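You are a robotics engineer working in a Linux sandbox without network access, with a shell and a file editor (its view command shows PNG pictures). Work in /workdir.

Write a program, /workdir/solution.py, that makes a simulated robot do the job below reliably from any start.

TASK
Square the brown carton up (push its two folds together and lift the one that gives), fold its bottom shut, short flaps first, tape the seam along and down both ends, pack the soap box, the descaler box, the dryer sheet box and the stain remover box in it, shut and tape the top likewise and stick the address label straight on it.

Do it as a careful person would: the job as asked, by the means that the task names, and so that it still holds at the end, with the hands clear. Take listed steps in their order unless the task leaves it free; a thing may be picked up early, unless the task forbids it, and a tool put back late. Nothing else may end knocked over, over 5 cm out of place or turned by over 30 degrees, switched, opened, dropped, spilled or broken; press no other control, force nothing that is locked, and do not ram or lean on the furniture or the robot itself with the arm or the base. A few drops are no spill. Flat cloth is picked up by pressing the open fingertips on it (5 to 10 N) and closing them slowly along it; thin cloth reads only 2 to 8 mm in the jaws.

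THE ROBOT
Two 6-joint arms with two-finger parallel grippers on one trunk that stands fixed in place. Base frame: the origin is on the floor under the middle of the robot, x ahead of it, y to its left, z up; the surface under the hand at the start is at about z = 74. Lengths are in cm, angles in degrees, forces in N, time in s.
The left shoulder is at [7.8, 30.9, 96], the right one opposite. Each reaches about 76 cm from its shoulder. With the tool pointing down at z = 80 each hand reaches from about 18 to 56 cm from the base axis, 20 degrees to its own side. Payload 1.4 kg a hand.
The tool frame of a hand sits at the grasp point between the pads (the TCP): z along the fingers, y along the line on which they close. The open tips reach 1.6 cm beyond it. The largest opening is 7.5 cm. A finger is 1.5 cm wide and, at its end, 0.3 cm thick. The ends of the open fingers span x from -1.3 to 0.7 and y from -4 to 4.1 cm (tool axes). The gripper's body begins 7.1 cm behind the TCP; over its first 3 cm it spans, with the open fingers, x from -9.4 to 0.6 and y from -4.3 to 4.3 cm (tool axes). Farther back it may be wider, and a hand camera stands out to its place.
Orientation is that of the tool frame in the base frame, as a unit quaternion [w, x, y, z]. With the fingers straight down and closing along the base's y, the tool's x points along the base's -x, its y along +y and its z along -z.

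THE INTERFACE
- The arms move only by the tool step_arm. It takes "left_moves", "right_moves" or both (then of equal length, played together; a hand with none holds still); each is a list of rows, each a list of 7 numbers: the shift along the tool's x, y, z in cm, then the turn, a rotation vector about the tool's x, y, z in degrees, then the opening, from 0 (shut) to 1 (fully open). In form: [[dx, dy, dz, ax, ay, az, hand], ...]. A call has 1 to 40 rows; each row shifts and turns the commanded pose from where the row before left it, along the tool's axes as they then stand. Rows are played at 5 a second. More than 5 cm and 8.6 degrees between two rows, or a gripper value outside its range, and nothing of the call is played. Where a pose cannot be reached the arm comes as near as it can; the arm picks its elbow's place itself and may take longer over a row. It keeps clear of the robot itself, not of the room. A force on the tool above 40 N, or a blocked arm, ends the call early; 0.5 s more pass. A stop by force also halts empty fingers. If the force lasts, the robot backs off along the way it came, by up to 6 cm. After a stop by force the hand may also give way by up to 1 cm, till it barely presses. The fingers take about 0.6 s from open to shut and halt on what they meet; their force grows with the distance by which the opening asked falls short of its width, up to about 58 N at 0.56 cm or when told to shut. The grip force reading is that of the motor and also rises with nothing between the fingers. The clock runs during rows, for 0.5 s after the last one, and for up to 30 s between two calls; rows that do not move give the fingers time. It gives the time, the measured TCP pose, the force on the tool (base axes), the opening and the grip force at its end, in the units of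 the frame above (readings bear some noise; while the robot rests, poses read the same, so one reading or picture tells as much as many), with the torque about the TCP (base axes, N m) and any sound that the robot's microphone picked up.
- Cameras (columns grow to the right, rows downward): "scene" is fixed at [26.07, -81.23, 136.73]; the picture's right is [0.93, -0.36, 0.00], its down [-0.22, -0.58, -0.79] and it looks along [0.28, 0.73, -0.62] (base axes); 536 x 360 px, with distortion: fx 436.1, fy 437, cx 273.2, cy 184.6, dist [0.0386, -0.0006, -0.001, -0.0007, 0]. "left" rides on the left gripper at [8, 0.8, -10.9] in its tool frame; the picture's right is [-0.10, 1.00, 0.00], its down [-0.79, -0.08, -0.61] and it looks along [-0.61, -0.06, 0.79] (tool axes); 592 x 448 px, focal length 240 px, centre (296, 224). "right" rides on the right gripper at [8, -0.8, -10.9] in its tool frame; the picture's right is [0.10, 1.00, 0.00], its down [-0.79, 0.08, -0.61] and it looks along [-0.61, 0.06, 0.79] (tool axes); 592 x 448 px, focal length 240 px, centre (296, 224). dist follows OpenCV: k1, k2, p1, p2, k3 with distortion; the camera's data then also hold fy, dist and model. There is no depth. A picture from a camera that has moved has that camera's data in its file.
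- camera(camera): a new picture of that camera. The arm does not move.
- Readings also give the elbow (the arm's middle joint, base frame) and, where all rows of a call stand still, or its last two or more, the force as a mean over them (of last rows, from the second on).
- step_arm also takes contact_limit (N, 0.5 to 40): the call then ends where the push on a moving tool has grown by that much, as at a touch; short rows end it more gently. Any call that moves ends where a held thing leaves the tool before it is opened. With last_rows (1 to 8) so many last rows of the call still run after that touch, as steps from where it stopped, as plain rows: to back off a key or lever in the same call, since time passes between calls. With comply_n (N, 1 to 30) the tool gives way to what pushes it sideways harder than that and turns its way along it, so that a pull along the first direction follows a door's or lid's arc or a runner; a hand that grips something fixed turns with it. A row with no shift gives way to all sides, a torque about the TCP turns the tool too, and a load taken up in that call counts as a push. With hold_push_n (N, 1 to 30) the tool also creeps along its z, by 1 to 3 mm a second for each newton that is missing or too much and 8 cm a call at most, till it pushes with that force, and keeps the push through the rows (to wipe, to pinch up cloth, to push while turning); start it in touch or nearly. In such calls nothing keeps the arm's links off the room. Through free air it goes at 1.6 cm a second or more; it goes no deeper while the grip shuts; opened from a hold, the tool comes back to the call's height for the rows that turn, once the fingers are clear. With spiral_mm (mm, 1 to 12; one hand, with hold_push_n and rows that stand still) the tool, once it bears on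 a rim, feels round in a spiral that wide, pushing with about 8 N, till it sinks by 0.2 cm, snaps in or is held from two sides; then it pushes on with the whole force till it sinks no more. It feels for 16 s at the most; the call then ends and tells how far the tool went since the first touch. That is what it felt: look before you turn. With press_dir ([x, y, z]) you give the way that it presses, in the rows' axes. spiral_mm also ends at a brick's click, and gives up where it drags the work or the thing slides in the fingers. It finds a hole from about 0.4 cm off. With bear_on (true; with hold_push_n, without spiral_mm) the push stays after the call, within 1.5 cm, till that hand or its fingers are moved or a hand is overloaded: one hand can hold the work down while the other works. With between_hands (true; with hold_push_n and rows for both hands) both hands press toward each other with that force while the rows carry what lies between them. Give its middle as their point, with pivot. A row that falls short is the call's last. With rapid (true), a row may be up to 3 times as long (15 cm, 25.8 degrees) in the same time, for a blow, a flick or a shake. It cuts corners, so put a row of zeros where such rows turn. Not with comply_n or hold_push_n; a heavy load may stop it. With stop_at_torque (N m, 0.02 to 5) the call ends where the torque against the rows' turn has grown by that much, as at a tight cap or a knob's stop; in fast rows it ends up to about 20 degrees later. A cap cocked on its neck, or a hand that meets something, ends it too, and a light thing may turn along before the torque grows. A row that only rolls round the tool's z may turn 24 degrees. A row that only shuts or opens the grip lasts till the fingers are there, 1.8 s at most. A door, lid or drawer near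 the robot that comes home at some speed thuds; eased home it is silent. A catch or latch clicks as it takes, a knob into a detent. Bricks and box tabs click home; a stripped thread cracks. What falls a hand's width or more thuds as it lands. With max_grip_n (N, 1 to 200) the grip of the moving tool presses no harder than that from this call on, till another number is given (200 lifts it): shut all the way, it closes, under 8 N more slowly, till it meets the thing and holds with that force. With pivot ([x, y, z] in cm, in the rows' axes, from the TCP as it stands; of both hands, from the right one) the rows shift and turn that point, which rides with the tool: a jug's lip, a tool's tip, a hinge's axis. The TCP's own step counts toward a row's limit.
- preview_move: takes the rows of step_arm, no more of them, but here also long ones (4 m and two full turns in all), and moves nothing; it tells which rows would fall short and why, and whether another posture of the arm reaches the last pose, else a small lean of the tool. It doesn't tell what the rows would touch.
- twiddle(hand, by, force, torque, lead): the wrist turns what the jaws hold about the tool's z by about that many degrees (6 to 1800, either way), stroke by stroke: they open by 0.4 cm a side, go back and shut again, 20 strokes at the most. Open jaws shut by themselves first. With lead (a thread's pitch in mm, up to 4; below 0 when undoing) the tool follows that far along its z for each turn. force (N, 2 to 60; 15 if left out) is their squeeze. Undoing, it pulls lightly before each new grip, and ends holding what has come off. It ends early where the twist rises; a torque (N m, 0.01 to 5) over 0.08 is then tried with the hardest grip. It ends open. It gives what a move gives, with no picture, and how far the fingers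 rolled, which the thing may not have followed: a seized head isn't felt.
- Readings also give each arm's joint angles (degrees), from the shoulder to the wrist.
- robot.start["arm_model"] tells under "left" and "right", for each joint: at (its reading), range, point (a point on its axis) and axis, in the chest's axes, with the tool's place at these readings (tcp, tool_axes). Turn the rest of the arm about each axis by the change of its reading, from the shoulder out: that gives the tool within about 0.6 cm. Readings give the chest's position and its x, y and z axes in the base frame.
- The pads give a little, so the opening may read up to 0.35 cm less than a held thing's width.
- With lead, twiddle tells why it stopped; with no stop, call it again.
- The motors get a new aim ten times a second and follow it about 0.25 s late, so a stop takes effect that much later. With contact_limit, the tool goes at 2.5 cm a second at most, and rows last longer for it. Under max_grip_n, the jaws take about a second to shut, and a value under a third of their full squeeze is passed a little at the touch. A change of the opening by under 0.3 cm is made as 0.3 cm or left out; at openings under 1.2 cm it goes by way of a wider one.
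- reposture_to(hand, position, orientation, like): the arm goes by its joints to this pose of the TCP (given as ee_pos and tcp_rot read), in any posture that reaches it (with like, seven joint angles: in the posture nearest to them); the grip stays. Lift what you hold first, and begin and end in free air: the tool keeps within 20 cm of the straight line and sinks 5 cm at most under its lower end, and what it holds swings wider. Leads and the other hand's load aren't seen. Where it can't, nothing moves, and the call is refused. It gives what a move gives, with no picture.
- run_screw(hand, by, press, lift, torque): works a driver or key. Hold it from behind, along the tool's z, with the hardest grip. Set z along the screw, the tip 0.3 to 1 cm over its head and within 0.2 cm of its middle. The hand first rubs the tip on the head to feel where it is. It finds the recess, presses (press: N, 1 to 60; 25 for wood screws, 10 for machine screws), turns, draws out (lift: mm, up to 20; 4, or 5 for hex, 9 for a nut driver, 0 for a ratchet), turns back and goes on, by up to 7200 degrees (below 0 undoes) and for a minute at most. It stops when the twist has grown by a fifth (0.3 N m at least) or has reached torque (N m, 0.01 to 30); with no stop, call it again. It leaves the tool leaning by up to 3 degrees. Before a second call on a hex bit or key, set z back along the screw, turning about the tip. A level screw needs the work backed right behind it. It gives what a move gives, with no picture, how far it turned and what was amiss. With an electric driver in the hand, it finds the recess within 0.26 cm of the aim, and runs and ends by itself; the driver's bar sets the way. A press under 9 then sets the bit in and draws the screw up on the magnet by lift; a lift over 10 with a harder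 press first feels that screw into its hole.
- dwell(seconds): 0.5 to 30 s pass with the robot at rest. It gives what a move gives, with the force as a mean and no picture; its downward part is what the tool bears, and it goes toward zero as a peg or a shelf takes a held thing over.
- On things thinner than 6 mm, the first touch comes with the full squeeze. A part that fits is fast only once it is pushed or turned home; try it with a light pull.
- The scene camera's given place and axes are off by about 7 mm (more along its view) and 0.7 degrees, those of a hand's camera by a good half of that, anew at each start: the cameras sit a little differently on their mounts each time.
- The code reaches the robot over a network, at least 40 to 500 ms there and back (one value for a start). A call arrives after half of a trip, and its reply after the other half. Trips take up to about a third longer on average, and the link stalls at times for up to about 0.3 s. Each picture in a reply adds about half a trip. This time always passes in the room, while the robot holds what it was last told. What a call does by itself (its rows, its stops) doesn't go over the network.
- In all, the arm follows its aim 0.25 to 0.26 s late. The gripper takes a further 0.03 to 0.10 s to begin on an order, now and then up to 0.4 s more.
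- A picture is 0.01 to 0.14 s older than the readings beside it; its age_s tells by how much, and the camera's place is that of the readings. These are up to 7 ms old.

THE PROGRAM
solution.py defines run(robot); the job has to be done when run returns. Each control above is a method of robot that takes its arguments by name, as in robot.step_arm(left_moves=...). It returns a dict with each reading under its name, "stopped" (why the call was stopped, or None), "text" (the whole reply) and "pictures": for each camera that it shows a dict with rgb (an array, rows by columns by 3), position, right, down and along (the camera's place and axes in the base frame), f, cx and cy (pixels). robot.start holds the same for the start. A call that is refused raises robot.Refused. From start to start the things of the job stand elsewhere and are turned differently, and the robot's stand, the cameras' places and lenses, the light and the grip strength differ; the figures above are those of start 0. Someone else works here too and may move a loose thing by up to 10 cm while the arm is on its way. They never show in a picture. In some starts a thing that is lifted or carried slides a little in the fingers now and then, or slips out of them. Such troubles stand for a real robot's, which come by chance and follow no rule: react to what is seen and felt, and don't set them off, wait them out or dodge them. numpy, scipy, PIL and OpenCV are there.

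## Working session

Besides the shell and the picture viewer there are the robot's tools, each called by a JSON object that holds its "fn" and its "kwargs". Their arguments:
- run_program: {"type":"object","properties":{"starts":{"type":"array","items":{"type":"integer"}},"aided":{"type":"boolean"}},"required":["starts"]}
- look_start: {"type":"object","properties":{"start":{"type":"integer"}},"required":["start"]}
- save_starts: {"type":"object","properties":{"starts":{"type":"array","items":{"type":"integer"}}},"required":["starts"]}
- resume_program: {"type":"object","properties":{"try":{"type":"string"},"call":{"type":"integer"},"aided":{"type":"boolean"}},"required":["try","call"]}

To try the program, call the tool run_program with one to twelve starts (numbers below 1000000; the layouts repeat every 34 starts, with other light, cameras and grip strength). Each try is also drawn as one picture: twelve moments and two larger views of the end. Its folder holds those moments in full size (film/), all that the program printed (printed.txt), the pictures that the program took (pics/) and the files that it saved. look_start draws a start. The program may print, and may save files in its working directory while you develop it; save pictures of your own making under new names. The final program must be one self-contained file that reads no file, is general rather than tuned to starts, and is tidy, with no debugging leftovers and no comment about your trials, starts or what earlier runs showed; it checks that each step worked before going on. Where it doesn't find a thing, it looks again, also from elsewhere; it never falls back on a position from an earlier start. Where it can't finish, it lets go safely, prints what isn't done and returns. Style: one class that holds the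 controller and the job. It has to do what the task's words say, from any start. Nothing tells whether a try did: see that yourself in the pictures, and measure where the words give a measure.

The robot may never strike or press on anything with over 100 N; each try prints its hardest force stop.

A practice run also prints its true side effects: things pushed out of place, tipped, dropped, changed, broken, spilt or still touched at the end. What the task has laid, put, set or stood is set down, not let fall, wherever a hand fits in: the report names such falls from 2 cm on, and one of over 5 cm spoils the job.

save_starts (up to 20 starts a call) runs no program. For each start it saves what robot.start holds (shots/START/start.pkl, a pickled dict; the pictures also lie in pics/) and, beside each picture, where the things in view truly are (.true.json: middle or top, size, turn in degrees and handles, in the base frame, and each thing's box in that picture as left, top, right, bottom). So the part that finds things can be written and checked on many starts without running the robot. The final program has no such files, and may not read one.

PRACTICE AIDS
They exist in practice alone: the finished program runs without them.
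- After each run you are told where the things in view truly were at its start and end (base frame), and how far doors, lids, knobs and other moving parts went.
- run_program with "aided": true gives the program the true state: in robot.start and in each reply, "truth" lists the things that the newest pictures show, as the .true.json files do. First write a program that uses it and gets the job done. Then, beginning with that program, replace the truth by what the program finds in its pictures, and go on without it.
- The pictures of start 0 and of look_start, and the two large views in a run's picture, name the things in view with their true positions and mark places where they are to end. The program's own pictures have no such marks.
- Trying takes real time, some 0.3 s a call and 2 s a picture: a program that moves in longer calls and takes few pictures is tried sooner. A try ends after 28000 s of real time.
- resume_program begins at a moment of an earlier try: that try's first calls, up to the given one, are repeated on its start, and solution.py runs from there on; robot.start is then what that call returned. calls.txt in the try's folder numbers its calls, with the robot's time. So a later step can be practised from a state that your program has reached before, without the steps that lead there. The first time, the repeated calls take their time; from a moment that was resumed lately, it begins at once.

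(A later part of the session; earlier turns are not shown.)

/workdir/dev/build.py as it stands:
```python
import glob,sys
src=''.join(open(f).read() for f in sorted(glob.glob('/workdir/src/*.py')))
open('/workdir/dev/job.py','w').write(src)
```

```bash
cd /workdir; cat dev/harness.py; cat solution.py; cat dev/out.sh; cat dev/ed.py dev/mock.py
```

```text
"""Development harness: logging, checkpoints, truth in place of vision, mock robot."""
import sys,os,pickle,glob,time,traceback,inspect
sys.path.insert(0,'/workdir/dev')
import job
from job import *
from scipy.optimize import least_squares
np.set_printoptions(precision=1,suppress=True,linewidth=220)
SKIP=('robot','reading','T','random')
import builtins
LOG=[None]
def print(*a):
    if LOG[0]: builtins.print(*a,file=LOG[0],flush=True)
    else: builtins.print(*a)
def carton_truth(T,lastn=None):
    M={'':(0,-7.6,0),'back wall':(0,7.6,0),'left wall':(10.65,0,0),'right wall':(-10.65,0,0)}
    for e,k in(('bottom',-1),('top',1)):
        M.update({f'front {e} flap':(0,-7.5,5.05*k),f'back {e} flap':(0,7.5,5.05*k),f'left {e} flap':(10.6,0,4.7*k),f'right {e} flap':(-10.6,0,4.7*k)})
    ns=[t['n'] for n,t in T.items() if n.startswith('brown carton') and 'inside' not in n]
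    ok=[k for k in ns if ns.count(k)>=4]
    if not ok: return None
    nn=max(ok); a,b=[],[]
    for k,m in M.items():
        t=T.get(('brown carton '+k).strip())
        if t and t['n']>=nn: a.append(m); b.append(t['pivot'] if 'flap' in k else t['centre'])
    a,b=np.array(a),np.array(b); sh0=0
    for k,f in(('left wall',1),('right wall',1),('back wall',-1)):
        t=T.get('brown carton '+k)
        if t and t['n']>=nn: sh0=np.radians(t['now']-90)*f
    def model(sh): q=a.copy(); q[:,0]+=a[:,1]*np.sin(sh); q[:,1]*=np.cos(sh); return q
    q=model(sh0); R0=Rotation.align_vectors(b-b.mean(0),q-q.mean(0))[0]
    res=lambda x:np.r_[(x[3:6]+Rotation.from_rotvec(x[:3]).apply(model(x[6]))-b).ravel(),(x[6]-sh0)*(30 if sh0 else .05)]
    x=least_squares(res,np.r_[R0.as_rotvec(),b.mean(0),sh0]).x; R=Rotation.from_rotvec(x[:3]).as_matrix()
    fl={''.join(w[0] if w!='bottom' else 'B' for w in n.split()[2:-1]):t['now'] for n,t in sorted(T.items()) if t['n']>=nn and n.endswith('flap')}
    return x[3:6],R,-np.degrees(x[6]),fl,nn
def flat_truth(T):
    """centre and heading of u (to the left) of the flat carton"""
    M={'':(0,7.5),'back wall':(0,-7.5),'left wall':(0,10.5),'right wall':(0,-10.5)}
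    for e,k in(('bottom',-1),('top',1)):
        M.update({f'front {e} flap':(8.9*k,7.5),f'back {e} flap':(8.9*k,-7.5),f'left {e} flap':(8.5*k,10.5),f'right {e} flap':(8.5*k,-10.5)})
    a,b=[],[]
    for k,m in M.items():
        t=T.get(('brown carton '+k).strip())
        if t: a.append(complex(*m)); b.append(complex(*t['centre'][:2]))
    a,b=np.array(a),np.array(b); r=((b-b.mean())*np.conj(a-a.mean())).sum(); r/=abs(r); c=b.mean()-r*a.mean()
    return vec(c.real,c.imag,TABLE+0.5),np.degrees(np.angle(r))+90
def thing_truth(T,name):
    if name=='carton': c,y=flat_truth(T); return vec(*c[:2],y)
    t=T.get({'gun':'red tape gun','label':'address label'}.get(name,name))
    if t is None: return np.full(3,np.nan)
    return vec(*(t['handles'][0]+rot(Z,t['yaw'])@ROLL if name=='gun' else t['centre'])[:2],t['yaw']+90*(name=='label'))
def belief(p,name):
    if name=='carton': return vec(*p.centre[:2],heading(p.axes[:,0]))
    if name=='gun': return p.gun.copy()
    if name=='label': c,y=p.label; return vec(*c[:2],y)
    c,R,_=p.obstacles[name]; return vec(*c[:2],heading(R[:,0]))
def thing_error(p,T,name):
    e=belief(p,name)-thing_truth(T,name); e[2]=wrap(e[2],180); return e
def survey_report(p,T):
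    return ' '.join(f'{n[:4]}{thing_error(p,T,n)}' for n in('carton','gun','label',*BOXES))+f" edge {p.table_edge:.0f} back {p.obstacles['back'][0][0]-20:.0f} left {p.obstacles['left'][0][1]-20:.0f}"
class Proxy:
    def __init__(s,robot,n=0):
        s.r=robot; s.n=n; s.start=robot.start; s.T={}; s.Refused=robot.Refused; s.note(robot.start); s.mock=type(robot).__name__=='Mock'; s.t0=time.time()
    def note(s,r):
        for t in r.get('truth',[]): s.T[t['name']]=dict(t,n=s.n)
    def carton(s):
        c=carton_truth(s.T)
        if c is None or c[4]!=s.n: return ''
        p,R,sk,fl,_=c
        return f' C{p} y{heading(R[:,0]):.0f} uz{np.degrees(np.arcsin(R[2,0])):.0f} w{heading((np.cross(R[:,0],Z)@R[:,2],R[2,2])):.0f} sk{sk:.0f} '+' '.join(f'{k}{v:.0f}' for k,v in fl.items() if abs(v)>2.5 and not 88.5<v<91.5)
    def where(s):
        return '/'.join(f'{f.function}:{f.lineno}' for f in inspect.stack(0)[2:] if f.filename.endswith('job.py') and f.function not in('play','move','run','<lambda>','work'))[:60]
    def camera(s,camera):
        r=s.r.camera(camera=camera); s.n+=1; s.note(r)
        if not s.mock:
            with open('shots.pkl','ab') as o: pickle.dump(dict(n=s.n,camera=camera,where=s.where(),T=s.T,state=s.p.state(),reading={k:v for k,v in s.p.reading.items() if k not in('pictures','truth')},pic=r['pictures'][camera]),o)
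        return r
    def step_arm(s,**kw):
        p=s.p; warn=''; aim=dict(p.command)
        for h in OTHER:
            P,R,g=aim[h]
            for row in kw.get(h+'_moves',[]): P,R,g=P+R@row[:3],R@spin(row[3:6]),row[6]
            aim[h]=(P,R,g)
        old_aim=p.command; p.command=aim
        try: return s.step2(kw)
        finally: p.command=old_aim
    def step2(s,kw):
        p=s.p; warn=''
        for h in OTHER:
            if h+'_moves' in kw:
                m=inverse(h,*p.command[h][:2])
                if m[1]<3: warn+=f' !!{h} margin {m[1]:.0f} {m[0]}'
                if s.mock:
                    c=p.clearance(h,m[0],p.command[h][2],ignore=list(p.obstacles)+['table'])
                    if c<0:
                        a,ra=p.balls(h,m[0],p.command[h][2]); b,rb=p.balls(OTHER[h],p.joints(OTHER[h]),p.command[OTHER[h]][2])
                        D=norm(a[:,None]-b[None])-ra[:,None]-rb; i,j=np.unravel_index(D.argmin(),D.shape)
                        warn+=f' !!{h} arms {D.min():.1f} ball {i}/{len(a)} {a[i]} vs {j}/{len(b)} trunk {min((box_distance(a,t)-ra).min() for t in TRUNK):.1f}'
        r=s.r.step_arm(**kw); s.n+=1; s.note(r); old=p.reading; p.reading=r
        o=f'#{s.n} {s.where()}'
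        for h in OTHER:
            if h+'_moves' in kw: o+=f' {h[0].upper()}{p.tip(h)} e{norm(p.read_pose(h)[0]-p.command[h][0]):.1f} F{norm(p.force(h)):.0f} g{p.gap(h):.2f}'
        extra={k:v for k,v in r.items() if not k.startswith(('left_','right_','chest')) and k not in('t','text','truth','pictures','arm_model','stops so far') and 'joints allow' not in k and v}
        for l in r['text'].split('\n'):
            if 'leant' in l: warn+=' !!'+l
        if 'label' in o and not s.mock:
            t=s.T['address label']; warn+=f" LAB{'?' if t['n']<s.n else ''}{vec(*t['centre'])} y{t['yaw']:.0f} t{t['tilt']} z{t['foot_top_z']} {t['size']}"
        if not s.mock:
            print(o+s.carton()+warn,str(extra)[:200] if extra else '')
            with open('log.pkl','ab') as f: pickle.dump((s.n,dict(p.command),p.errors.mean,{k:v for k,v in r.items() if k!='pictures'}),f)
        elif warn:
            key=s.where().split(':')[0]
            if key!=getattr(s,'lastkey',''): print(o+warn)
            s.lastkey=key
        return r
PUSH=job.pushing
class Mock:
    mock=True
    class Refused(Exception): pass
    def __init__(s,n):
        from viz import truth
        s.start=pickle.load(open(f'/workdir/shots/{n%34}/start.pkl','rb')); s.start['truth']=list(truth(n).values()); s.rows=0; s.layout=n%34; s.pushes=[]
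        def spy(hand,p,axes,*a,**k):
            P,R=PUSH(hand,p,axes,*a,**k); pt=k.get('point',a[2] if len(a)>2 else TIP); s.pushes=s.pushes[-40:]+[(hand,P-R@pt,R,p-axes@pt,axes)]; return P,R
        job.pushing=spy
    def step_arm(s,**k):
        r={a:b for a,b in s.start.items() if a not in('truth','pictures')}; r['stopped']=None; r['text']=''
        for h in OTHER:
            p,R,g=s.p.command[h]
            for hh,P1,R1,P0,R0 in s.pushes[::-1]:
                if hh==h and np.abs(R1-R).max()<1e-6 and norm(P1-p)<4: p,R=P0+p-P1,R0; break
            q=Rotation.from_matrix(R).as_quat(); r[h+'_ee_pos']=list(p); r[h+'_tcp_rot']=[q[3],*q[:3]]
            for row in k.get(h+'_moves',[]):
                assert norm(row[:3])<=5 and norm(row[3:6])<=8.6,row
        s.rows+=max(len(k.get(h+'_moves',[])) for h in OTHER)
        return r
    def camera(s,camera): return {'pictures':s.start['pictures']}
class Dev(Packer):
    """truth in place of vision"""
    def __init__(s,robot,load=None):
        px=Proxy(robot); px.p=s
        if px.mock: robot.p=s
        else:
            LOG[0]=open('log.txt','w')
            if not load: pickle.dump({k:v for k,v in robot.start.items()},open('start.pkl','wb'))
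        Packer.__init__(s,px)
        if load:
            d=pickle.load(open(load,'rb')); px.n=d.pop('n'); T=d.pop('T'); px.T={**T,**{k:dict(v,n=px.n) for k,v in px.T.items()}} if not px.mock else T
            r=d.pop('reading'); s.__dict__.update(d)
            if px.mock or 'left_ee_pos' not in s.reading: s.reading=r
    def state(s): return {k:v for k,v in s.__dict__.items() if k not in SKIP}
    def save(s,name):
        if s.robot.mock: return
        pickle.dump(dict(s.state(),n=s.robot.n,T=s.robot.T,reading={k:v for k,v in s.reading.items() if k!='pictures'}),open(f'{name}.pkl','wb')); print('CKPT',name,'call',s.robot.n)
    def shoot(s,*cams):
        for c in cams: s.robot.camera(camera=c)
    def true_carton(s):
        p,R,sk,fl,n=carton_truth(s.robot.T)
        if n<s.robot.n-3: print('   stale truth',n)
        for flip in (np.diag([1,1,1]),np.diag([1,-1,-1]),np.diag([-1,-1,1]),np.diag([-1,1,-1])):
            if np.trace(s.axes.T@R@flip)>2: break
        R=R@flip
        return p,heading(R[:,0]),sk*(-flip[0,0]*flip[1,1])
    def trust(s,fit,least):
        s.q=fit.found if fit else 0; return Packer.trust(s,fit,least)
    def fit_carton(s,*a,**k):
        f=Packer.fit_carton(s,*a,**k); s.q=f.found; s.flaps_seen=f.values[4:]
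        if f.found<0.6: print('   low carton fit q%.2f'%f.found,f.values)
        return f
    def report_carton(s,before):
        p,yaw,sk=s.true_carton(); print('   saw carton: moved',s.centre-before,'err',s.centre-p,'yaw %.1f skew %.1f'%(wrap(heading(s.axes[:,0])-yaw),s.skew-sk),'flaps',s.flaps_seen,'q%.2f'%s.q)
    def see_carton(s,hands=(LEFT,RIGHT),skews=(0,)):
        if s.robot.mock:
            for h in hands: s.go_and_look(h,s.centre)
            return
        b=s.centre; Packer.see_carton(s,hands,skews); s.report_carton(b)
    def see_seam(s):
        if not s.robot.mock: b=s.centre; Packer.see_seam(s); s.report_carton(b)
    def see_folds(s):
        if s.robot.mock: return True
        r=Packer.see_folds(s); print('   saw folds',r,thing_error(s,s.robot.T,'carton'),'q%.2f'%s.q,'offsets',s.errors.mean[:12]); return r
    def checked(s,name,f,*a):
        if s.robot.mock: return
        b=belief(s,name); f(s,*a); print('   saw',name,'moved',belief(s,name)-b,'err',thing_error(s,s.robot.T,name),'q%.2f'%s.q)
    def see_label(s): s.checked('label',Packer.see_label)
    def see_gun(s): s.checked('gun',Packer.see_gun)
    def see_box(s,hand,name): s.checked(name,Packer.see_box,hand,name)
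    def look(s,*c):
        return [] if s.robot.mock else Packer.look(s,*c)
    def feel_table(s,h):
        if not s.robot.mock: Packer.feel_table(s,h)
    def survey(s):
        T=s.robot.T
        if not s.robot.mock:
            Packer.survey(s); print('  ',survey_report(s,s.robot.T)); print('   spot',vec(*s.spot),'gun',s.gun,'flat',s.centre,'%.0f'%heading(s.axes[:,0]),'offsets',s.errors.mean[:12]); return
        s.look_round(); c,yaw=flat_truth(T); s.set_carton(c,rot(Z,yaw)@rot(X,-90),FLAT_SKEW,OPEN,OPEN)
        w=pickle.load(open('/workdir/dev/world.pkl','rb'))[s.robot.r.layout]; s.table_edge=5*round(w['edge']/5); g=w['gun']
        if s.robot.r.layout in (23,33): s.table_edge=20
        hy=T['pump housing']['centre'][1] if 'pump housing' in T else {2:56,3:56,16:56,23:36,24:56,25:41,29:46,30:41}[s.robot.r.layout]
        if g[1]>0 or g[2]>35: g=vec(s.table_edge+16,hy-101,10)
        s.set_gun(*(vec(g[0],g[1],0)+rot(Z,g[2])@ROLL)[:2],g[2])
        s.obstacles['back']=(vec(s.table_edge+64,0,TABLE),np.eye(3),vec(20,100,27)); s.obstacles['left']=(vec(s.table_edge+30,min(50,hy-6)+20,TABLE),np.eye(3),vec(30,20,7))
        s.gun_home=s.gun; s.choose_spot(); print('   edge',s.table_edge,'spot',vec(*s.spot),'gun',s.gun,'flat',s.centre,'%.0f'%heading(s.axes[:,0]))
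        for n in BOXES: s.set_box(n,T[n]['centre'],T[n]['yaw'])
        s.set_label(*thing_truth(T,'label'))
    def gap(s,h):
        if not s.robot.mock: return Packer.gap(s,h)
        f=inspect.stack(0)[1].function
        return 2.2 if 'gun' in f else BOXES[inspect.stack(0)[1].frame.f_locals['name']][1] if 'box' in f else 0.3
    def choose(s,hand,options,poses,*a,**k):
        o=Packer.choose(s,hand,options,poses,*a,**k)
        if inspect.stack(0)[2].function not in('grasp_cost','<listcomp>','pack') and (s.verbose or s.chosen_cost>4): print('   chose',inspect.stack(0)[1].function,inspect.stack(0)[2].function,hand,'cost %.1f'%s.chosen_cost,'base',[round(c,2) for c,x in options if x is o])
        return o
    verbose=False
    def far_flap_angle(s): return Packer.far_flap_angle(s)
    def trace(s,t):
        if not s.robot.mock: print('      ',t)
    def move_box(s,hand,name,places):
        a=s.obstacles[name][0]; r=Packer.move_box(s,hand,name,places); (s.robot.mock and s.chosen_cost<2) or print('   moved',name[:4],hand[0],a[:2],'->',s.obstacles[name][0][:2],len(places),'c%.1f'%s.chosen_cost); return r
def stages(p,names):
    for n in names:
        p.save(n if not os.path.exists(n+'.pkl') else n+'2')
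        if not p.robot.mock: print('==',n)
        try: getattr(p,n)()
        except RuntimeError as e:
            print('FAILED',n,e); p.robot.mock or builtins.print('FAILED',n,e); return False
    p.save('end'); return True
ALL=['survey','clear_space','square_up','bring_to_work_spot','stand_up','fold_flaps','turn_for_taping','tape_seam','turn_over','pack','fold_flaps','turn_for_taping','tape_seam','see_carton','take_label','stick_label','return_gun']
import sys; sys.path.insert(0,'/workdir/dev')
from harness import *
def run(robot):
    p=Dev(robot)
    stages(p,ALL)
#!/bin/bash
# dev/out.sh RUN_startK from to : compact log between two call numbers
cd /workdir/runs; python3 - "$@" <<'P'
import sys,re
a=int(sys.argv[2]) if len(sys.argv)>2 else 0; b=int(sys.argv[3]) if len(sys.argv)>3 else 9999; n=0
L=open(sys.argv[1]+'/log.txt').read().split('\n')
if a<0: a=max(int(l.split()[0][1:]) for l in L if l.startswith('#'))+a
for l in L:
    if l.startswith('#'):
        n=int(l.split()[0][1:]); w=l.split(' '); fs=[f for f in w[1].split('/') if not f.startswith(('grip','go:'))]
        w[1]='/'.join(['T' if fs[0].startswith('travel') else fs[0]]+([fs[1].split(':')[0]] if len(fs)>1 and fs[0].startswith(('travel','carry','fold:','roll')) else [])); l=' '.join(w)
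        if re.search('T/(look_round|go_and_look)',l) and '!!' not in l and '{' not in l: continue
        l=re.sub(r' uz-?[01]\b','',l); l=re.sub(r' w-?(0|1|89|90|91)\b','',l); l=re.sub(r'\[ +','[',l); l=re.sub(r' +',' ',l)
    if a<=n<=b and not l.startswith('CKPT'): print(l[:260])
P
"""tiny edit helper: with Edit('e_job') as e: e.rep(a,b); e.between(a,b,new)"""
class Edit:
    def __init__(s,name): s.f=name if '/' in name else f'/workdir/src/{name}.py'; s.s=open(s.f).read()
    def __enter__(s): return s
    def rep(s,a,b,n=1):
        assert s.s.count(a)==n or (n==0 and a in s.s),(s.s.count(a),a)
        s.s=s.s.replace(a,b)
    def between(s,a,b,new):
        assert s.s.count(a)==1,(s.s.count(a),a)
        i=s.s.index(a); j=s.s.index(b,i+1); s.s=s.s[:i]+new+s.s[j:]
    def __exit__(s,t,*a):
        if t is None:
            open(s.f,'w').write(s.s); exec(open('/workdir/dev/build.py').read(),{})
import sys,importlib.util,time,os; sys.path.insert(0,'/workdir/dev'); os.chdir('/workdir/tmp')
from harness import Mock
sp=importlib.util.spec_from_file_location('sol','/workdir/solution.py'); m=importlib.util.module_from_spec(sp); sp.loader.exec_module(m)
for a in sys.argv[1:]:
    t=time.time(); r=Mock(int(a)); print('START',a); m.run(r); print('calls',r.p.robot.n,'rows',r.rows,'cpu %.0f'%(time.time()-t))
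```

```bash
cd /workdir; dev/out.sh 073_start8 226 274 | cut -c1-200; echo ------; dev/out.sh 073_start16 -32 | cut -c1-200
```

```text
#226 release_gun:1176 R[50.8 -52.9 82. ] e2.1 F2 g7.48 C[43.4 -20.2 86.6] y136 sk1 
== turn_over
#227 T/carry L[32.8 -10.1 90.4] e1.3 F2 g0.00 C[43.5 -20.2 86.6] y136 sk1 
#228 T/carry R[52.4 -32.5 89.1] e0.2 F4 g0.00 C[43.4 -20.2 86.6] y136 sk1 
#229 carry:1314/shift L[35.4 -12.9 86.6] e0.5 F4 g0.00 R[49.7 -29.8 85.2] e1.2 F4 g0.00 C[43. -19.6 86.6] y136 sk1 
#230 carry:1316/shift L[35.5 -13.1 86.7] e2.8 F8 g0.00 R[49.7 -29.8 85.3] e3.4 F8 g0.00 C[43.1 -19.6 86.7] y136 sk1 
#231 carry:1316/shift L[35.4 -12.9 86.7] e2.9 F6 g0.00 R[49.6 -29.8 86.1] e3.4 F6 g0.00 C[42.9 -19.6 87.1] y136 uz-2 sk1 
#232 carry:1316/shift L[37.4 -11.2 86.7] e2.1 F9 g0.00 R[45.3 -32. 86.3] e3.7 F10 g0.00 C[42.1 -19.8 87.2] y115 uz-3 sk1 
#233 carry:1316/shift L[40.4 -10.2 86.6] e1.9 F9 g0.00 R[40. -32.6 86.5] e3.2 F8 g0.00 C[41.1 -19.8 87.3] y93 uz-4 sk1 
#234 carry:1316/shift L[40.6 -10.3 85.7] e1.9 F6 g0.00 R[40.1 -32.6 85.9] e3.3 F7 g0.00 C[41.2 -20. 87. ] y93 uz-2 sk1 
#235 carry:1317/shift L[40.6 -6. 89.9] e0.8 F1 g0.00 R[39.7 -36.1 88.8] e0.6 F1 g0.00 C[41. -19.7 86.6] y92 sk1 
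   saw carton: moved [0.7 0.2 0. ] err [-0.2 -1.1 -0.2] yaw -0.1 skew -0.3 flaps [90.4 89.7] q0.76
#241 T/carry L[40.7 -5.5 90. ] e0.8 F3 g0.00 C[41. -19.7 86.6] y92 sk1 ft6 
#242 T/carry R[40.9 -36.2 88.9] e0.5 F1 g0.00 C[41. -19.7 86.6] y92 sk1 
#243 carry:1314/quarter_turn L[41.3 -9.5 86.8] e1.6 F3 g0.00 R[40.9 -32.2 85.7] e1.0 F4 g0.00 C[41.2 -19.6 86.7] y91 sk1 
#244 carry:1316/quarter_turn L[41.3 -9.5 86.8] e2.7 F6 g0.00 R[40.9 -32.1 85.6] e1.8 F7 g0.00 C[41.2 -19.6 86.6] y91 sk1 
#245 carry:1316/quarter_turn L[41.2 -9.7 86.8] e4.2 F10 g0.00 R[41. -32.1 85.6] e3.3 F8 g0.00 C[41.3 -19.7 86.6] y92 sk1 
#246 carry:1316/quarter_turn L[38.9 -9.9 86.8] e4.1 F7 g0.00 R[38.8 -32.4 86.6] e3.3 F8 g0.00 C[39.1 -19.9 87.1] y92 uz-3 sk1 
#247 carry:1316/quarter_turn L[37. -9.7 86.3] e4.4 F8 g0.00 R[38.5 -31.8 89.1] e2.8 F6 g0.00 C[37.6 -19.4 88.2] y97 uz-10 sk1 
#248 carry:1316/quarter_turn L[37.8 -9.8 88.8] e3.4 F8 g0.00 R[38.5 -32. 89. ] e2.8 F6 g0.00 C[38.5 -19.8 89.3] y96 uz-3 w-118 sk1 
#249 carry:1316/quarter_turn L[38.5 -10.1 88.5] e2.3 F7 g0.00 R[38.7 -32.2 87.7] e2.8 F6 g0.00 C[39.1 -20. 88.7] y95 w-123 sk1 
#250 carry:1316/quarter_turn L[41. -10. 83.8] e2.4 F7 g0.00 R[41.3 -31.9 84.1] e2.6 F6 g0.00 C[43.6 -19.6 83.2] y94 w156 sk1 ft6 
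#251 carry:1316/quarter_turn L[44.1 -10. 81.5] e2.5 F8 g0.00 R[43.7 -31.9 81.7] e2.6 F8 g0.00 C[46.3 -19.6 82.1] y93 w178 sk1 ft6 
#252 carry:1317/quarter_turn L[44.6 -6.2 86.2] e1.0 F1 g0.00 R[43.7 -35.8 85.6] e0.5 F2 g0.00 C[46.2 -19.7 81.9] y92 w180 sk1 ft6 
   saw carton: moved [ 0.9 -0.   0. ] err [-0.2 -1.4 -0. ] yaw -1.4 skew -0.1 flaps [ 2.7 -0.7] q0.79
#258 T/carry L[45.4 -5.8 86.4] e1.0 F1 g0.00 C[46.2 -19.7 81.8] y92 w180 sk1 ft6 
#259 T/carry R[44.9 -36.3 85.4] e0.3 F3 g0.00 C[46.2 -19.7 81.8] y92 w180 sk1 ft6 
#260 carry:1314/quarter_turn L[46. -9.6 83. ] e1.9 F4 g0.00 R[44.9 -32.6 82. ] e1.1 F4 g0.00 C[46.6 -19.7 81.8] y91 w180 sk1 ft6 
#261 carry:1316/quarter_turn L[45.9 -9.6 83. ] e3.1 F5 g0.00 R[44.9 -32.5 82. ] e1.9 F6 g0.00 C[46.6 -19.7 81.8] y91 w180 sk1 ft6 
#262 carry:1316/quarter_turn L[45.7 -9.7 83.1] e4.7 F9 g0.00 R[44.9 -32.4 81.9] e3.2 F10 g0.00 C[46.6 -19.7 81.8] y92 w180 sk1 ft6 
#263 carry:1316/quarter_turn L[40.2 -9.7 83. ] e4.3 F9 g0.00 R[40. -32.6 82.9] e3.4 F8 g0.00 C[41.5 -19.8 82.3] y94 uz-3 w180 sk1 ft6 
#264 carry:1316/quarter_turn L[38.3 -9.7 82.6] e4.2 F8 g0.00 R[39.8 -32.2 85. ] e3.0 F7 g0.00 C[40.2 -19.5 83.3] y98 uz-9 w-180 sk1 ft6 
#265 carry:1316/quarter_turn L[38.2 -9.5 83.3] e4.6 F9 g0.00 R[39.8 -31.9 85.4] e2.7 F7 g0.00 C[40.1 -19.4 83.9] y99 uz-7 w170 sk1 ft6 
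#266 carry:1316/quarter_turn L[40.1 -9.7 85.2] e2.9 F10 g0.00 R[39.7 -32.2 84.3] e2.7 F8 g0.00 C[40.7 -19.8 83.6] y93 uz2 w137 sk1 ft6 
#267 carry:1316/quarter_turn L[42.1 -9.5 81.6] e3.0 F8 g0.00 R[41.7 -32. 81.5] e2.6 F7 g0.00 C[41.8 -19.6 80.1] y95 w84 sk1 ft6 
#268 carry:1316/quarter_turn L[44.1 -9.7 80.8] e2.6 F10 g0.00 R[43.8 -32.1 80.2] e2.7 F8 g0.00 C[43.9 -19.7 79.2] y95 sk1 ft6 
#269 carry:1317/quarter_turn L[44.7 -6.1 84.6] e1.0 F2 g0.00 R[43.6 -35.7 83.9] e0.6 F2 g0.00 C[44. -19.7 79.2] y94 sk1 ft6 
   saw carton: moved [-0.5  0.2  0.3] err [-0.5 -1.1  0.2] yaw -1.2 skew 0.2 flaps [4.5 2.8] q0.86
== pack
------
#193 carry:1316/shift L[36.4 -10.1 86. ] e3.5 F7 g0.00 R[43.4 -31.2 86.3] e2.7 F7 g0.00 C[40. -20. 87.2] y111 uz-3 sk0 
#194 carry:1316/shift L[38.9 -9.7 86. ] e2.8 F8 g0.00 R[38.8 -31.9 86.3] e2.4 F7 g0.00 C[39. -20.2 87.3] y92 uz-3 sk0 
#195 carry:1316/shift L[39.1 -9.8 85.9] e2.5 F7 g0.00 R[39. -32. 85.8] e2.5 F5 g0.00 C[39.2 -20.4 87. ] y92 uz-2 sk0 
#196 carry:1317/shift L[39. -5.6 89. ] e0.2 F2 g0.00 R[38.9 -36.1 89. ] e0.4 F1 g0.00 C[39.2 -20.4 86.6] y92 sk0 
   saw carton: moved [0.2 0.1 0. ] err [ 0.  -0.4 -0.2] yaw 0.5 skew 0.1 flaps [90.3 90. ] q0.88
#202 T/carry L[38.7 -5.2 88.9] e0.5 F2 g0.00 C[39.1 -20.4 86.6] y92 sk0 
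#203 T/carry R[40. -36.3 89.3] e0.2 F1 g0.00 C[39.2 -20.4 86.6] y92 sk0 
#204 carry:1314/quarter_turn L[38.6 -9.6 86. ] e0.9 F2 g0.00 R[39.5 -31.9 85.5] e0.7 F3 g0.00 C[39.2 -20.5 86.6] y92 sk0 
#205 carry:1316/quarter_turn L[38.6 -9.7 86. ] e1.8 F4 g0.00 R[39.5 -31.8 85.4] e1.6 F3 g0.00 C[39.1 -20.5 86.6] y92 sk0 
#206 carry:1316/quarter_turn L[38.6 -9.8 86. ] e3.2 F8 g0.00 R[39.6 -31.8 85.6] e3.0 F8 g0.00 C[39.3 -20.5 86.7] y92 sk0 
#207 carry:1316/quarter_turn L[37.8 -9.7 86. ] e3.9 F6 g0.00 R[37.5 -31.7 86.5] e2.8 F6 g0.00 C[37.8 -20.3 87.2] y89 uz-3 sk0 
#208 carry:1316/quarter_turn L[36.7 -9.7 87.4] e4.6 F7 g0.00 R[37.5 -31.5 89. ] e2.4 F5 g0.00 C[37.3 -20.2 89. ] y92 uz-5 w-103 sk0 
#209 carry:1316/quarter_turn L[37.7 -9.9 89.6] e3.4 F6 g0.00 R[37.4 -31.7 89.1] e2.5 F6 g0.00 C[36.6 -20.6 86.9] y89 uz2 w113 sk0 
#210 carry:1316/quarter_turn L[37.7 -9.9 87.9] e2.9 F9 g0.00 R[37.7 -31.7 87.8] e2.3 F6 g0.00 C[36.6 -20.6 85.8] y90 w108 sk0 
#211 carry:1316/quarter_turn L[40.4 -9.7 84.1] e2.9 F7 g0.00 R[40.4 -31.6 84.3] e2.2 F5 g0.00 C[39.3 -20.5 82.1] y90 w109 sk0 
#212 carry:1316/quarter_turn L[43.1 -9.9 81.7] e2.7 F6 g0.00 R[42.9 -31.7 81.7] e2.4 F6 g0.00 C[41.3 -20.6 79.7] y89 w93 sk0 
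#213 carry:1317/quarter_turn L[43.2 -5.6 85.3] e0.3 F2 g0.00 R[43.1 -36. 85.6] e0.4 F2 g0.00 C[41.3 -20.7 79.2] y89 sk0 
   low carton fit q0.38 [ 45.1 -21.3  94.8   2.2  -1.1  -0.4]
   low carton fit q0.38 [ 45.1 -21.3  95.    2.1  -1.   -0.4]
   low carton fit q0.51 [ 44.9 -20.8  93.7   0.3  -1.3  -0.8]
   low carton fit q0.56 [ 45.8 -21.3  90.2   0.5  -1.5  -0.4]
   low carton fit q0.53 [ 46.  -20.2  88.7  -2.   -1.2   0. ]
   low carton fit q0.53 [ 46.  -20.2  88.7  -2.1  -1.2   0.1]
FAILED turn_over the carton is not standing as it should
```

```bash
cd /workdir; dev/out.sh 073_start8 404 500 | cut -c1-210
```

```text
#405 T/pinch_far_flap R[50.7 -29.7 93.8] e0.6 F4 g5.22 C[43.4 -19.6 79.2] y92 sk1 ft4 
#406 pinch_far_flap:1005 R[50.6 -25.8 87.7] e0.3 F1 g5.22 C[43.4 -19.6 79.2] y92 sk1 ft4 
#407 pinch_far_flap:1006 R[50.8 -25.8 87.6] e0.4 F2 g0.26 C[43.3 -19.6 79.2] y92 sk1 
#408 pinch_far_flap:1019 R[47.6 -18.4 87.7] e1.0 F3 g0.26 C[40. -12.2 79.2] y91 sk1 
#409 pinch_far_flap:1019 R[47. -17.9 87.7] e1.2 F1 g0.26 C[39.4 -11.7 79.2] y91 sk1 ft3 
#410 pinch_far_flap:1024 R[47.2 -18. 87.7] e0.3 F2 g0.26 C[39.5 -11.7 79.3] y91 sk1 
   saw carton: moved [0.2 0.3 0. ] err [-0.1 -1.   0.1] yaw -1.1 skew 1.3 flaps [0.8 1.4] q0.88
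#414 T/fold_left_flap L[43.5 4.2 91.2] e0.1 F1 g3.13 C[39.5 -11.7 79.3] y91 sk1 
#415 fold_left_flap:1063 L[44.8 -1.7 90.4] e0.3 F1 g0.00 C[39.5 -11.7 79.3] y91 sk1 
#416 fold:971/fold_left_flap L[45. -2.8 90.5] e1.0 F3 g0.00 R[47.2 -17.9 87.7] e1.0 F2 g0.26 C[39.5 -11.7 79.2] y91 sk1 lt10 
       fold t10 a11 r6.4 f2.3
#417 fold:971/fold_left_flap L[45.2 -3.1 89.4] e1.5 F4 g0.00 R[47.2 -17.9 87.7] e0.8 F2 g0.26 C[39.5 -11.8 79.2] y91 sk1 lt14 
       fold t21 a16 r5.4 f3.3
#418 fold:971/fold_left_flap L[45. -3.7 89.5] e1.7 F5 g0.00 R[47.2 -17.9 87.7] e1.2 F2 g0.26 C[39.5 -11.8 79.2] y91 sk1 lt20 
       fold t26 a23 r5.6 f4.0
#419 fold:971/fold_left_flap L[45.1 -4.8 89.3] e1.6 F5 g0.00 R[47.2 -17.9 87.7] e1.3 F2 g0.26 C[39.4 -11.8 79.2] y91 sk1 lt29 
       fold t33 a32 r5.9 f4.1
#420 fold:971/fold_left_flap L[45.2 -6.2 88.3] e1.6 F4 g0.00 R[47.1 -17.9 87.6] e1.3 F4 g0.26 C[39.4 -11.8 79.2] y91 sk1 lt46 
       fold t50 a49 r5.9 f4.3
#421 fold:971/fold_left_flap L[45.2 -7.1 87.2] e2.5 F5 g0.00 R[47.1 -18. 87.6] e1.2 F2 g0.26 C[39.4 -11.8 79.2] y91 sk1 lt60 
       fold t67 a62 r5.8 f5.3
#422 fold:971/fold_left_flap L[44.8 -7.6 86. ] e3.8 F4 g0.00 R[47.1 -18.1 87.7] e1.2 F4 g0.26 C[39.4 -11.9 79.2] y92 sk1 lt76 
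       fold t80 a76 r5.6 f6.2
#423 fold:971/fold_left_flap L[42.9 -7.9 83.8] e4.1 F4 g0.00 R[47.1 -18.2 87.6] e1.3 F4 g0.26 C[39.4 -11.9 79.2] y92 sk1 lt100 
       fold t94 a98 r5.6 f5.5
#424 fold:971/fold_left_flap L[41.5 -7.2 81. ] e3.3 F4 g0.00 R[47.1 -18.3 87.6] e1.8 F3 g0.26 C[39.4 -11.9 79.2] y92 sk1 lt130 
       fold t116 a128 r5.7 f2.9
#425 fold_left_flap:1066 L[39.8 2. 91.2] e0.4 F2 g0.00 R[47.2 -18.1 87.6] e0.3 F2 g0.26 C[39.4 -11.9 79.2] y92 sk1 lt68 
#426 fold_flaps:1087 L[46.9 -5.5 88.6] e0.2 F1 g4.49 C[39.4 -11.9 79.2] y92 sk1 lt68 
#427 fold_flaps:1088 L[47.2 -5.6 88.9] e0.5 F2 g0.26 R[47.1 -18.1 87.6] e0.3 F1 g3.77 C[39.2 -12. 79.2] y92 sk1 lt68 
#428 fold_flaps:1096 R[42.3 -24.9 90. ] e0.3 F2 g0.00 C[39.2 -11.9 79.2] y92 sk1 lt68 
#429 fold:971/fold_flaps L[47.2 -5.7 88.9] e0.6 F1 g0.26 R[42.2 -23.1 90.1] e1.2 F2 g0.00 C[39.2 -12. 79.2] y92 sk1 lt68 rt10 
       fold t10 a9 r6.0 f2.6
#430 fold:971/fold_flaps L[47.2 -5.7 88.9] e0.6 F2 g0.26 R[42.6 -22.6 89.9] e1.7 F5 g0.00 C[39.2 -12. 79.2] y92 sk1 lt68 rt14 
       fold t19 a14 r5.8 f3.6
#431 fold:971/fold_flaps L[47.2 -5.7 88.9] e0.7 F3 g0.26 R[42.7 -22. 89.8] e2.0 F5 g0.00 C[39.2 -12. 79.2] y92 sk1 lt68 rt20 
       fold t24 a20 r5.9 f4.5
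#432 fold:971/fold_flaps L[47.2 -5.7 88.9] e0.8 F3 g0.26 R[42.4 -21.3 89.5] e2.0 F5 g0.00 C[39.2 -11.9 79.2] y92 sk1 lt68 rt27 
       fold t30 a28 r5.9 f4.9
#433 fold:971/fold_flaps L[47.2 -5.7 88.9] e0.8 F2 g0.26 R[42.4 -20.4 89.1] e2.0 F4 g0.00 C[39.2 -11.9 79.2] y92 sk1 lt68 rt36 
       fold t38 a38 r5.9 f5.1
#434 fold:971/fold_flaps L[47.1 -5.7 88.9] e1.6 F2 g0.26 R[42.2 -19.3 88.2] e2.6 F5 g0.00 C[39.2 -11.9 79.2] y92 sk1 lt68 rt49 
       fold t56 a51 r5.9 f5.9
#435 fold:971/fold_flaps L[47. -5.6 88.9] e1.6 F3 g0.26 R[41.8 -18.4 87.1] e3.5 F4 g0.00 C[39.1 -11.8 79.2] y92 sk1 lt68 rt63 
       fold t69 a65 r5.9 f6.9
#436 fold:971/fold_flaps L[47.1 -5.5 88.9] e1.7 F2 g0.26 R[40.2 -18.1 85.6] e3.7 F5 g0.00 C[39. -11.8 79.2] y92 sk1 lt68 rt80 
       fold t83 a79 r5.5 f7.6
#437 fold:971/fold_flaps L[47.2 -5.4 88.9] e2.0 F3 g0.26 R[37.1 -18. 83.1] e2.0 F4 g0.00 C[39. -11.8 79.2] y92 sk1 lt68 rt109 
       fold t97 a106 r5.3 f5.8
#438 fold:971/fold_flaps L[47.2 -5.4 88.9] e2.6 F5 g0.26 R[37.2 -18.1 81.3] e1.2 F3 g0.00 C[39. -11.8 79.2] y92 sk1 lt68 rt125 
       fold t112 a123 r5.8 f3.6
#439 fold_flaps:1117 L[46.1 -5.6 88.7] e2.6 F7 g0.29 C[39.3 -11.8 79.3] y95 sk-2 ft14 lt69 rt126 
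       tipped 17
#440 fold_flaps:1123 R[40.4 -5.5 86. ] e6.3 F8 g0.00 C[39.3 -11.8 79.2] y95 sk-2 ft15 lt70 rt98 
#441 fold_flaps:1117 L[45.2 -5.1 89.6] e4.8 F14 g1.42 C[39.5 -11.4 79.7] y97 w94 sk-3 ft17 lt72 rt98 
       tipped 40
#442 fold_flaps:1122 L[46. -5.2 88.7] e2.6 F4 g0.35 C[39.9 -11.5 79.2] y97 sk-3 ft18 lt73 rt98 
#443 fold_flaps:1123 R[38. -18.6 83. ] e1.1 F3 g0.00 C[40.1 -11.4 79.2] y96 sk-2 ft21 lt76 rt114 
#444 fold_flaps:1117 L[44.1 -5.9 89.9] e5.0 F15 g0.81 C[38.8 -11.9 80.2] y92 w96 sk-3 ft26 lt78 rt122 
       tipped 42
#445 fold_flaps:1122 L[45.8 -5.8 88.7] e2.7 F1 g0.26 C[39.4 -11.7 79.4] y93 sk-2 ft23 lt77 rt113 
#446 fold_flaps:1123 R[37.9 -8.5 82.5] e1.3 F2 g0.00 C[39.5 -11.7 79.2] y93 sk-2 ft23 lt108 rt92 
#447 fold_flaps:1117 L[44.3 -5.6 87.4] e2.6 F3 g0.26 C[39.4 -11.6 79.2] y92 sk-2 ft47 lt107 
       tipped 47
#448 fold_flaps:1127 R[37.3 -12.7 93.1] e0.1 F3 g0.00 C[39.4 -11.6 79.2] y92 sk-2 ft47 lt84 
#449 fold_flaps:1128 L[43.3 -5.7 86.4] e2.6 F3 g0.26 R[30.3 -10.8 91. ] e0.2 F1 g0.00 C[39.2 -11.4 79.2] y92 sk-2 ft63 lt87 
#450 fold:971/fold_flaps L[43.1 -5.8 86.5] e2.0 F5 g0.26 R[32.2 -11.2 90.2] e2.1 F5 g0.00 C[39.1 -11.4 79.2] y92 sk-2 bt8 ft64 lt87 
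       fold t10 a11 r5.8 f3.8
#451 fold:971/fold_flaps L[43.4 -5.6 86.5] e2.0 F5 g0.26 R[32.7 -11.2 89.4] e2.5 F5 g0.00 C[39.5 -11.2 79.2] y92 sk-2 bt10 ft64 lt87 
       fold t21 a14 r5.0 f5.2
#452 fold:971/fold_flaps L[43.4 -5.6 86.5] e2.7 F6 g0.26 R[33.2 -10.9 89.8] e2.7 F7 g0.00 C[39.6 -11.2 79.2] y92 sk-2 bt14 ft64 lt88 
       fold t24 a19 r5.5 f6.3
#453 fold:971/fold_flaps L[43.4 -5.6 86.5] e3.2 F5 g0.26 R[34. -11. 89.9] e2.5 F6 g0.00 C[39.6 -11.2 79.2] y92 sk-2 bt22 ft64 lt88 
       fold t29 a26 r5.8 f6.8
#454 fold:971/fold_flaps L[43.4 -5.6 86.5] e3.3 F5 g0.26 R[35. -10.9 89.6] e1.9 F6 g0.00 C[39.6 -11.2 79.2] y92 sk-2 bt31 ft64 lt88 
       fold t36 a36 r6.0 f6.9
#455 fold:971/fold_flaps L[43.9 -5.5 87. ] e3.9 F4 g0.26 R[36.3 -10.9 88.6] e1.4 F11 g0.00 C[39.6 -11.2 79.2] y92 sk-2 bt46 ft53 lt88 
       fold t54 a51 r6.1 f7.4
#456 fold:971/fold_flaps L[44.4 -5.4 87.6] e3.7 F3 g0.26 R[37.4 -10.8 86.8] e1.1 F7 g0.00 C[39.6 -11.2 79.2] y92 sk-2 bt70 ft43 rt88 
       fold t69 a71 r5.9 f7.0
#457 fold:971/fold_flaps L[44.6 -5.4 87.6] e2.4 F2 g0.26 R[37.7 -10.8 85.1] e2.4 F10 g0.00 C[39.6 -11.2 79.2] y92 sk-2 ft43 
       fold t88 a89 r5.6 f6.9
#458 fold_flaps:1131 L[45. -5.5 88. ] e0.4 F2 g0.26 R[31.5 -15.9 93.2] e0.2 F1 g0.00 C[39.7 -11.3 79.2] y92 sk-2 bt46 ft37 lt88 rt88 
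== turn_for_taping
#459 T/turn_for_taping R[35.9 -41.2 98.9] e0.3 F2 g7.48 C[39.7 -11.3 79.2] y92 sk-2 bt46 ft37 lt88 rt88 
#460 turn_for_taping:1143 L[42.6 -12.1 88.1] e0.3 F2 g0.26 C[42.2 -19.5 79.2] y129 sk-2 bt46 ft36 lt88 rt88 
#461 turn_for_taping:1144 L[42.6 -12.1 88.1] e0.3 F1 g2.96 C[42.2 -19.5 79.2] y129 sk-2 bt46 ft36 lt88 rt88 
#462 turn_for_taping:1145 L[36.8 -3.4 92.2] e0.3 F3 g2.96 C[42.2 -19.5 79.2] y129 sk-2 bt46 ft36 lt88 rt88 
   saw carton: moved [-1.   0.4  0. ] err [-0.2 -1.1  0.2] yaw -1.5 skew -0.8 flaps [35.4 48.7] q0.82
== tape_seam
#468 T/grasp_gun R[51.5 -53.6 84.7] e0.4 F6 g7.48 C[42.1 -19.5 79.2] y129 sk-2 bt46 ft36 lt88 rt88 
   saw gun moved [ 0.4 -0.1 -0.3] err [-1.1 -2.3 -0.7] q0.87
#471 grasp_gun:1169 R[54.5 -51.9 75.4] e0.6 F3 g7.48 C[42.2 -19.5 79.2] y129 sk-2 bt46 ft36 lt88 rt88 
#472 grasp_gun:1170 R[54.5 -51.8 75.3] e0.5 F2 g2.17 C[42.2 -19.5 79.2] y129 sk-2 bt46 ft36 lt88 rt88 
#473 take_gun:1225 R[54.6 -51.6 86.7] e3.3 F5 g2.17 C[42.2 -19.5 79.2] y129 sk-2 bt46 ft36 lt88 rt88 
#474 T/tape_seam R[53.9 -33.1 98.8] e3.3 F6 g2.17 C[42.2 -19.5 79.2] y129 sk-2 bt46 ft36 lt88 rt88 
#475 T/tape_seam L[37.1 -14.1 94.1] e0.2 F1 g7.51 C[42.2 -19.5 79.2] y129 sk-2 bt46 ft36 lt88 rt88 
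#476 tape_seam:1261 L[37.1 -15.8 86. ] e10.7 F21 g3.54 C[42.4 -19.3 79.2] y128 sk-2 bt74 ft35 rt88 
   saw carton: moved [0.5 0.3 0. ] err [ 0.1 -1.   0.2] yaw -2.2 skew 0.6 flaps [90.  90.1] q0.67
#480 roll:1247/tape_seam R[51.8 -30.1 98.6] e3.7 F4 g2.17 C[42.4 -19.3 79.2] y128 sk-2 bt74 ft35 rt88 
#481 roll:1247/tape_seam R[51.1 -29.5 98.6] e4.1 F7 g2.17 C[42.4 -19.3 79.2] y128 sk-2 bt74 ft35 rt88 
#482 roll:1247/tape_seam R[50.5 -28.4 99.7] e4.1 F10 g2.17 C[42.4 -19.3 79.2] y128 sk-2 bt74 ft35 rt88 
#483 roll:1247/tape_seam R[49.9 -27.3 101.3] e3.9 F8 g2.17 C[42.4 -19.3 79.2] y128 sk-2 bt74 ft35 rt88 
#484 roll:1247/tape_seam R[49.6 -26.8 102. ] e3.6 F4 g2.17 C[42.4 -19.3 79.2] y128 sk-2 bt74 ft34 rt88 
#485 roll:1247/tape_seam R[48.6 -25.4 104.6] e4.6 F5 g2.17 C[42.4 -19.3 79.2] y128 sk-2 bt74 ft33 rt88 
#486 roll:1247/tape_seam R[47.5 -24.1 105.6] e3.6 F4 g2.17 C[42.4 -19.3 79.2] y128 sk-2 bt74 ft32 rt88 
#487 roll:1247/tape_seam R[47. -23.8 105.5] e3.0 F4 g2.17 C[42.4 -19.3 79.2] y128 sk-2 bt74 ft32 rt88 
#488 roll:1247/tape_seam R[46.7 -23.5 105.3] e2.6 F3 g2.17 C[42.4 -19.3 79.2] y128 sk-2 bt75 ft32 rt88 
#489 roll:1247/tape_seam R[45.8 -22.8 105.5] e2.1 F2 g2.17 C[42.4 -19.3 79.2] y128 sk-2 bt75 ft32 rt88 
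#490 roll:1247/tape_seam R[44.2 -20.4 105.4] e3.6 F4 g2.17 C[42.4 -19.3 79.2] y128 sk-2 bt75 ft32 rt88 
#491 roll:1247/tape_seam R[43. -18.6 105.4] e3.6 F5 g2.17 C[42.4 -19.3 79.2] y128 sk-2 bt75 ft32 rt88 
#492 tape_seam:1267 L[37.3 -16. 86.1] e11.1 F10 g3.51 C[42.4 -19.3 79.2] y128 sk-2 bt76 ft32 rt88 {'left hand out of reach, approached as far as the arm can': 'row 5 (row 5: the arm would meet the other arm; sh
#493 T/tape_seam L[43.1 -10.3 87.1] e1.6 F4 g2.96 C[46.6 -16.6 79.2] y100 sk-2 ft31 
#494 tape_seam:1270 L[43.2 -10.2 86.2] e8.7 F20 g2.84 C[46.7 -16.7 79.2] y99 sk-2 ft30 
#495 roll:1247/tape_seam R[38. -11.8 102.8] e1.6 F3 g2.17 C[46.7 -16.7 79.2] y99 sk-2 ft30 
#496 roll:1247/tape_seam R[39.2 -12.5 102.9] e1.7 F3 g2.17 C[46.7 -16.7 79.2] y99 sk-2 ft30 
#497 roll:1247/tape_seam R[39.7 -13.1 103. ] e1.9 F4 g2.17 C[46.7 -16.7 79.2] y99 sk-2 ft30 
#498 roll:1247/tape_seam R[36.3 -9.1 101.5] e1.3 F3 g2.17 C[46.7 -16.7 79.2] y99 sk-2 ft30 
#499 roll:1247/tape_seam R[36.3 -8.9 101.4] e1.3 F3 g2.17 C[46.7 -16.7 79.2] y99 sk-2 ft30 
#500 roll:1247/tape_seam R[36.5 -8.6 101.3] e1.4 F3 g2.17 C[46.7 -16.7 79.2] y99 sk-2 ft30 
```

```bash
cd /workdir; ls runs/073_start8 runs/073_start8/pics | head -120 | tr '\n' ' '; cat dev/mont.py
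```

```text
runs/073_start8: bring_to_work_spot.pkl calls.txt clear_space.pkl end.pkl film film.png fold_flaps.pkl fold_flaps2.pkl log.pkl log.txt pack.pkl pics printed.txt return_gun.pkl see_carton.pkl shots.pkl solution.py square_up.pkl stand_up.pkl start.pkl stick_label.pkl survey.pkl take_label.pkl tape_seam.pkl tape_seam2.pkl turn_for_taping.pkl turn_for_taping2.pkl turn_over.pkl  runs/073_start8/pics: 000_left.json 000_left.png 000_right.json 000_right.png 000_scene.json 000_scene.png 003_left.json 003_left.png 004_right.json 004_right.png 005_scene.json 005_scene.png 008_left.json 008_left.png 009_right.json 009_right.png 010_scene.json 010_scene.png 014_left.json 014_left.png 015_right.json 015_right.png 016_scene.json 016_scene.png 024_left.json 024_left.png 025_right.json 025_right.png 026_scene.json 026_scene.png 029_left.json 029_left.png 030_right.json 030_right.png 031_scene.json 031_scene.png 035_left.json 035_left.png 036_right.json 036_right.png 037_scene.json 037_scene.png 056_scene.json 056_scene.png 057_left.json 057_left.png 058_right.json 058_right.png 073_scene.json 073_scene.png 074_left.json 074_left.png 075_right.json 075_right.png 088_scene.json 088_scene.png 089_left.json 089_left.png 090_right.json 090_right.png 101_scene.json 101_scene.png 102_left.json 102_left.png 103_right.json 103_right.png 110_scene.json 110_scene.png 111_left.json 111_left.png 181_scene.json 181_scene.png 182_left.json 182_left.png 183_right.json 183_right.png 185_right.json 185_right.png 186_scene.json 186_scene.png 188_right.json 188_right.png 189_scene.json 189_scene.png 197_right.json 197_right.png 198_scene.json 198_scene.png 207_left.json import cv2,numpy as np,sys,glob
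def mont(ims,cols,fn,scale=1):
    ims=[cv2.resize(i,None,fx=scale,fy=scale,interpolation=cv2.INTER_CUBIC if scale>1 else cv2.INTER_AREA) for i in ims]
    h=max(i.shape[0] for i in ims);w=max(i.shape[1] for i in ims)
    rows=(len(ims)+cols-1)//cols
    M=np.zeros((rows*h,cols*w,3),np.uint8)
    for k,i in enumerate(ims):
        M[k//cols*h:k//cols*h+i.shape[0],k%cols*w:k%cols*w+i.shape[1]]=i
    cv2.imwrite(fn,M)
if __name__=='__main__':
    # mont.py cols scale files...
    ims=[]
    for f in sys.argv[3:]:
        im=cv2.imread(f)
        if f.endswith(('left.png','right.png')): im=cv2.rotate(im,cv2.ROTATE_180)
        cv2.putText(im,f.split('/')[-1][:-4],(4,16),0,0.55,(0,255,255),1,cv2.LINE_AA)
        ims.append(im)
    mont(ims,int(sys.argv[1]),'/workdir/tmp/m.png',float(sys.argv[2]))
```

```bash
cd /workdir; ls runs/073_start8/pics | grep png | tail -50 | tr '\n' ' '; P=runs/073_start8/pics; python dev/mont.py 3 0.85 $P/207_left.png $P/208_right.png $P/209_scene.png $P/477_left.png $P/478_right.png $P/479_scene.png
```

```text
328_scene.png 335_right.png 336_scene.png 343_right.png 344_scene.png 355_scene.png 356_left.png 357_right.png 360_left.png 361_scene.png 371_right.png 372_scene.png 382_scene.png 383_left.png 384_right.png 387_left.png 388_scene.png 398_right.png 399_scene.png 409_scene.png 410_left.png 411_right.png 414_left.png 415_scene.png 417_left.png 418_scene.png 428_right.png 429_scene.png 439_scene.png 440_left.png 441_right.png 449_scene.png 450_left.png 504_scene.png 505_left.png 506_right.png 508_right.png 509_scene.png 516_left.png 517_right.png 518_scene.png 581_scene.png 582_left.png 583_right.png 585_left.png 586_scene.png 588_left.png 589_scene.png 605_right.png 606_scene.png [ WARN:0@0.035] global loadsave.cpp:275 findDecoder imread_('runs/073_start8/pics/477_left.png'):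 can't open/read file: check file path/integrity
[ WARN:0@0.035] global loadsave.cpp:275 findDecoder imread_('runs/073_start8/pics/478_right.png'): can't open/read file: check file path/integrity
[ WARN:0@0.035] global loadsave.cpp:275 findDecoder imread_('runs/073_start8/pics/479_scene.png'): can't open/read file: check file path/integrity
Traceback (most recent call last):
  File "/workdir/dev/mont.py", line 18, in <module>
    mont(ims,int(sys.argv[1]),'/workdir/tmp/m.png',float(sys.argv[2]))
    ~~~~^^^^^^^^^^^^^^^^^^^^^^^^^^^^^^^^^^^^^^^^^^^^^^^^^^^^^^^^^^^^^^
  File "/workdir/dev/mont.py", line 3, in mont
    ims=[cv2.resize(i,None,fx=scale,fy=scale,interpolation=cv2.INTER_CUBIC if scale>1 else cv2.INTER_AREA) for i in ims]
         ~~~~~~~~~~^^^^^^^^^^^^^^^^^^^^^^^^^^^^^^^^^^^^^^^^^^^^^^^^^^^^^^^^^^^^^^^^^^^^^^^^^^^^^^^^^^^^^^^
cv2.error: OpenCV(4.12.0) /io/opencv/modules/imgproc/src/resize.cpp:4208: error: (-215:Assertion failed) !ssize.empty() in function 'resize'
```

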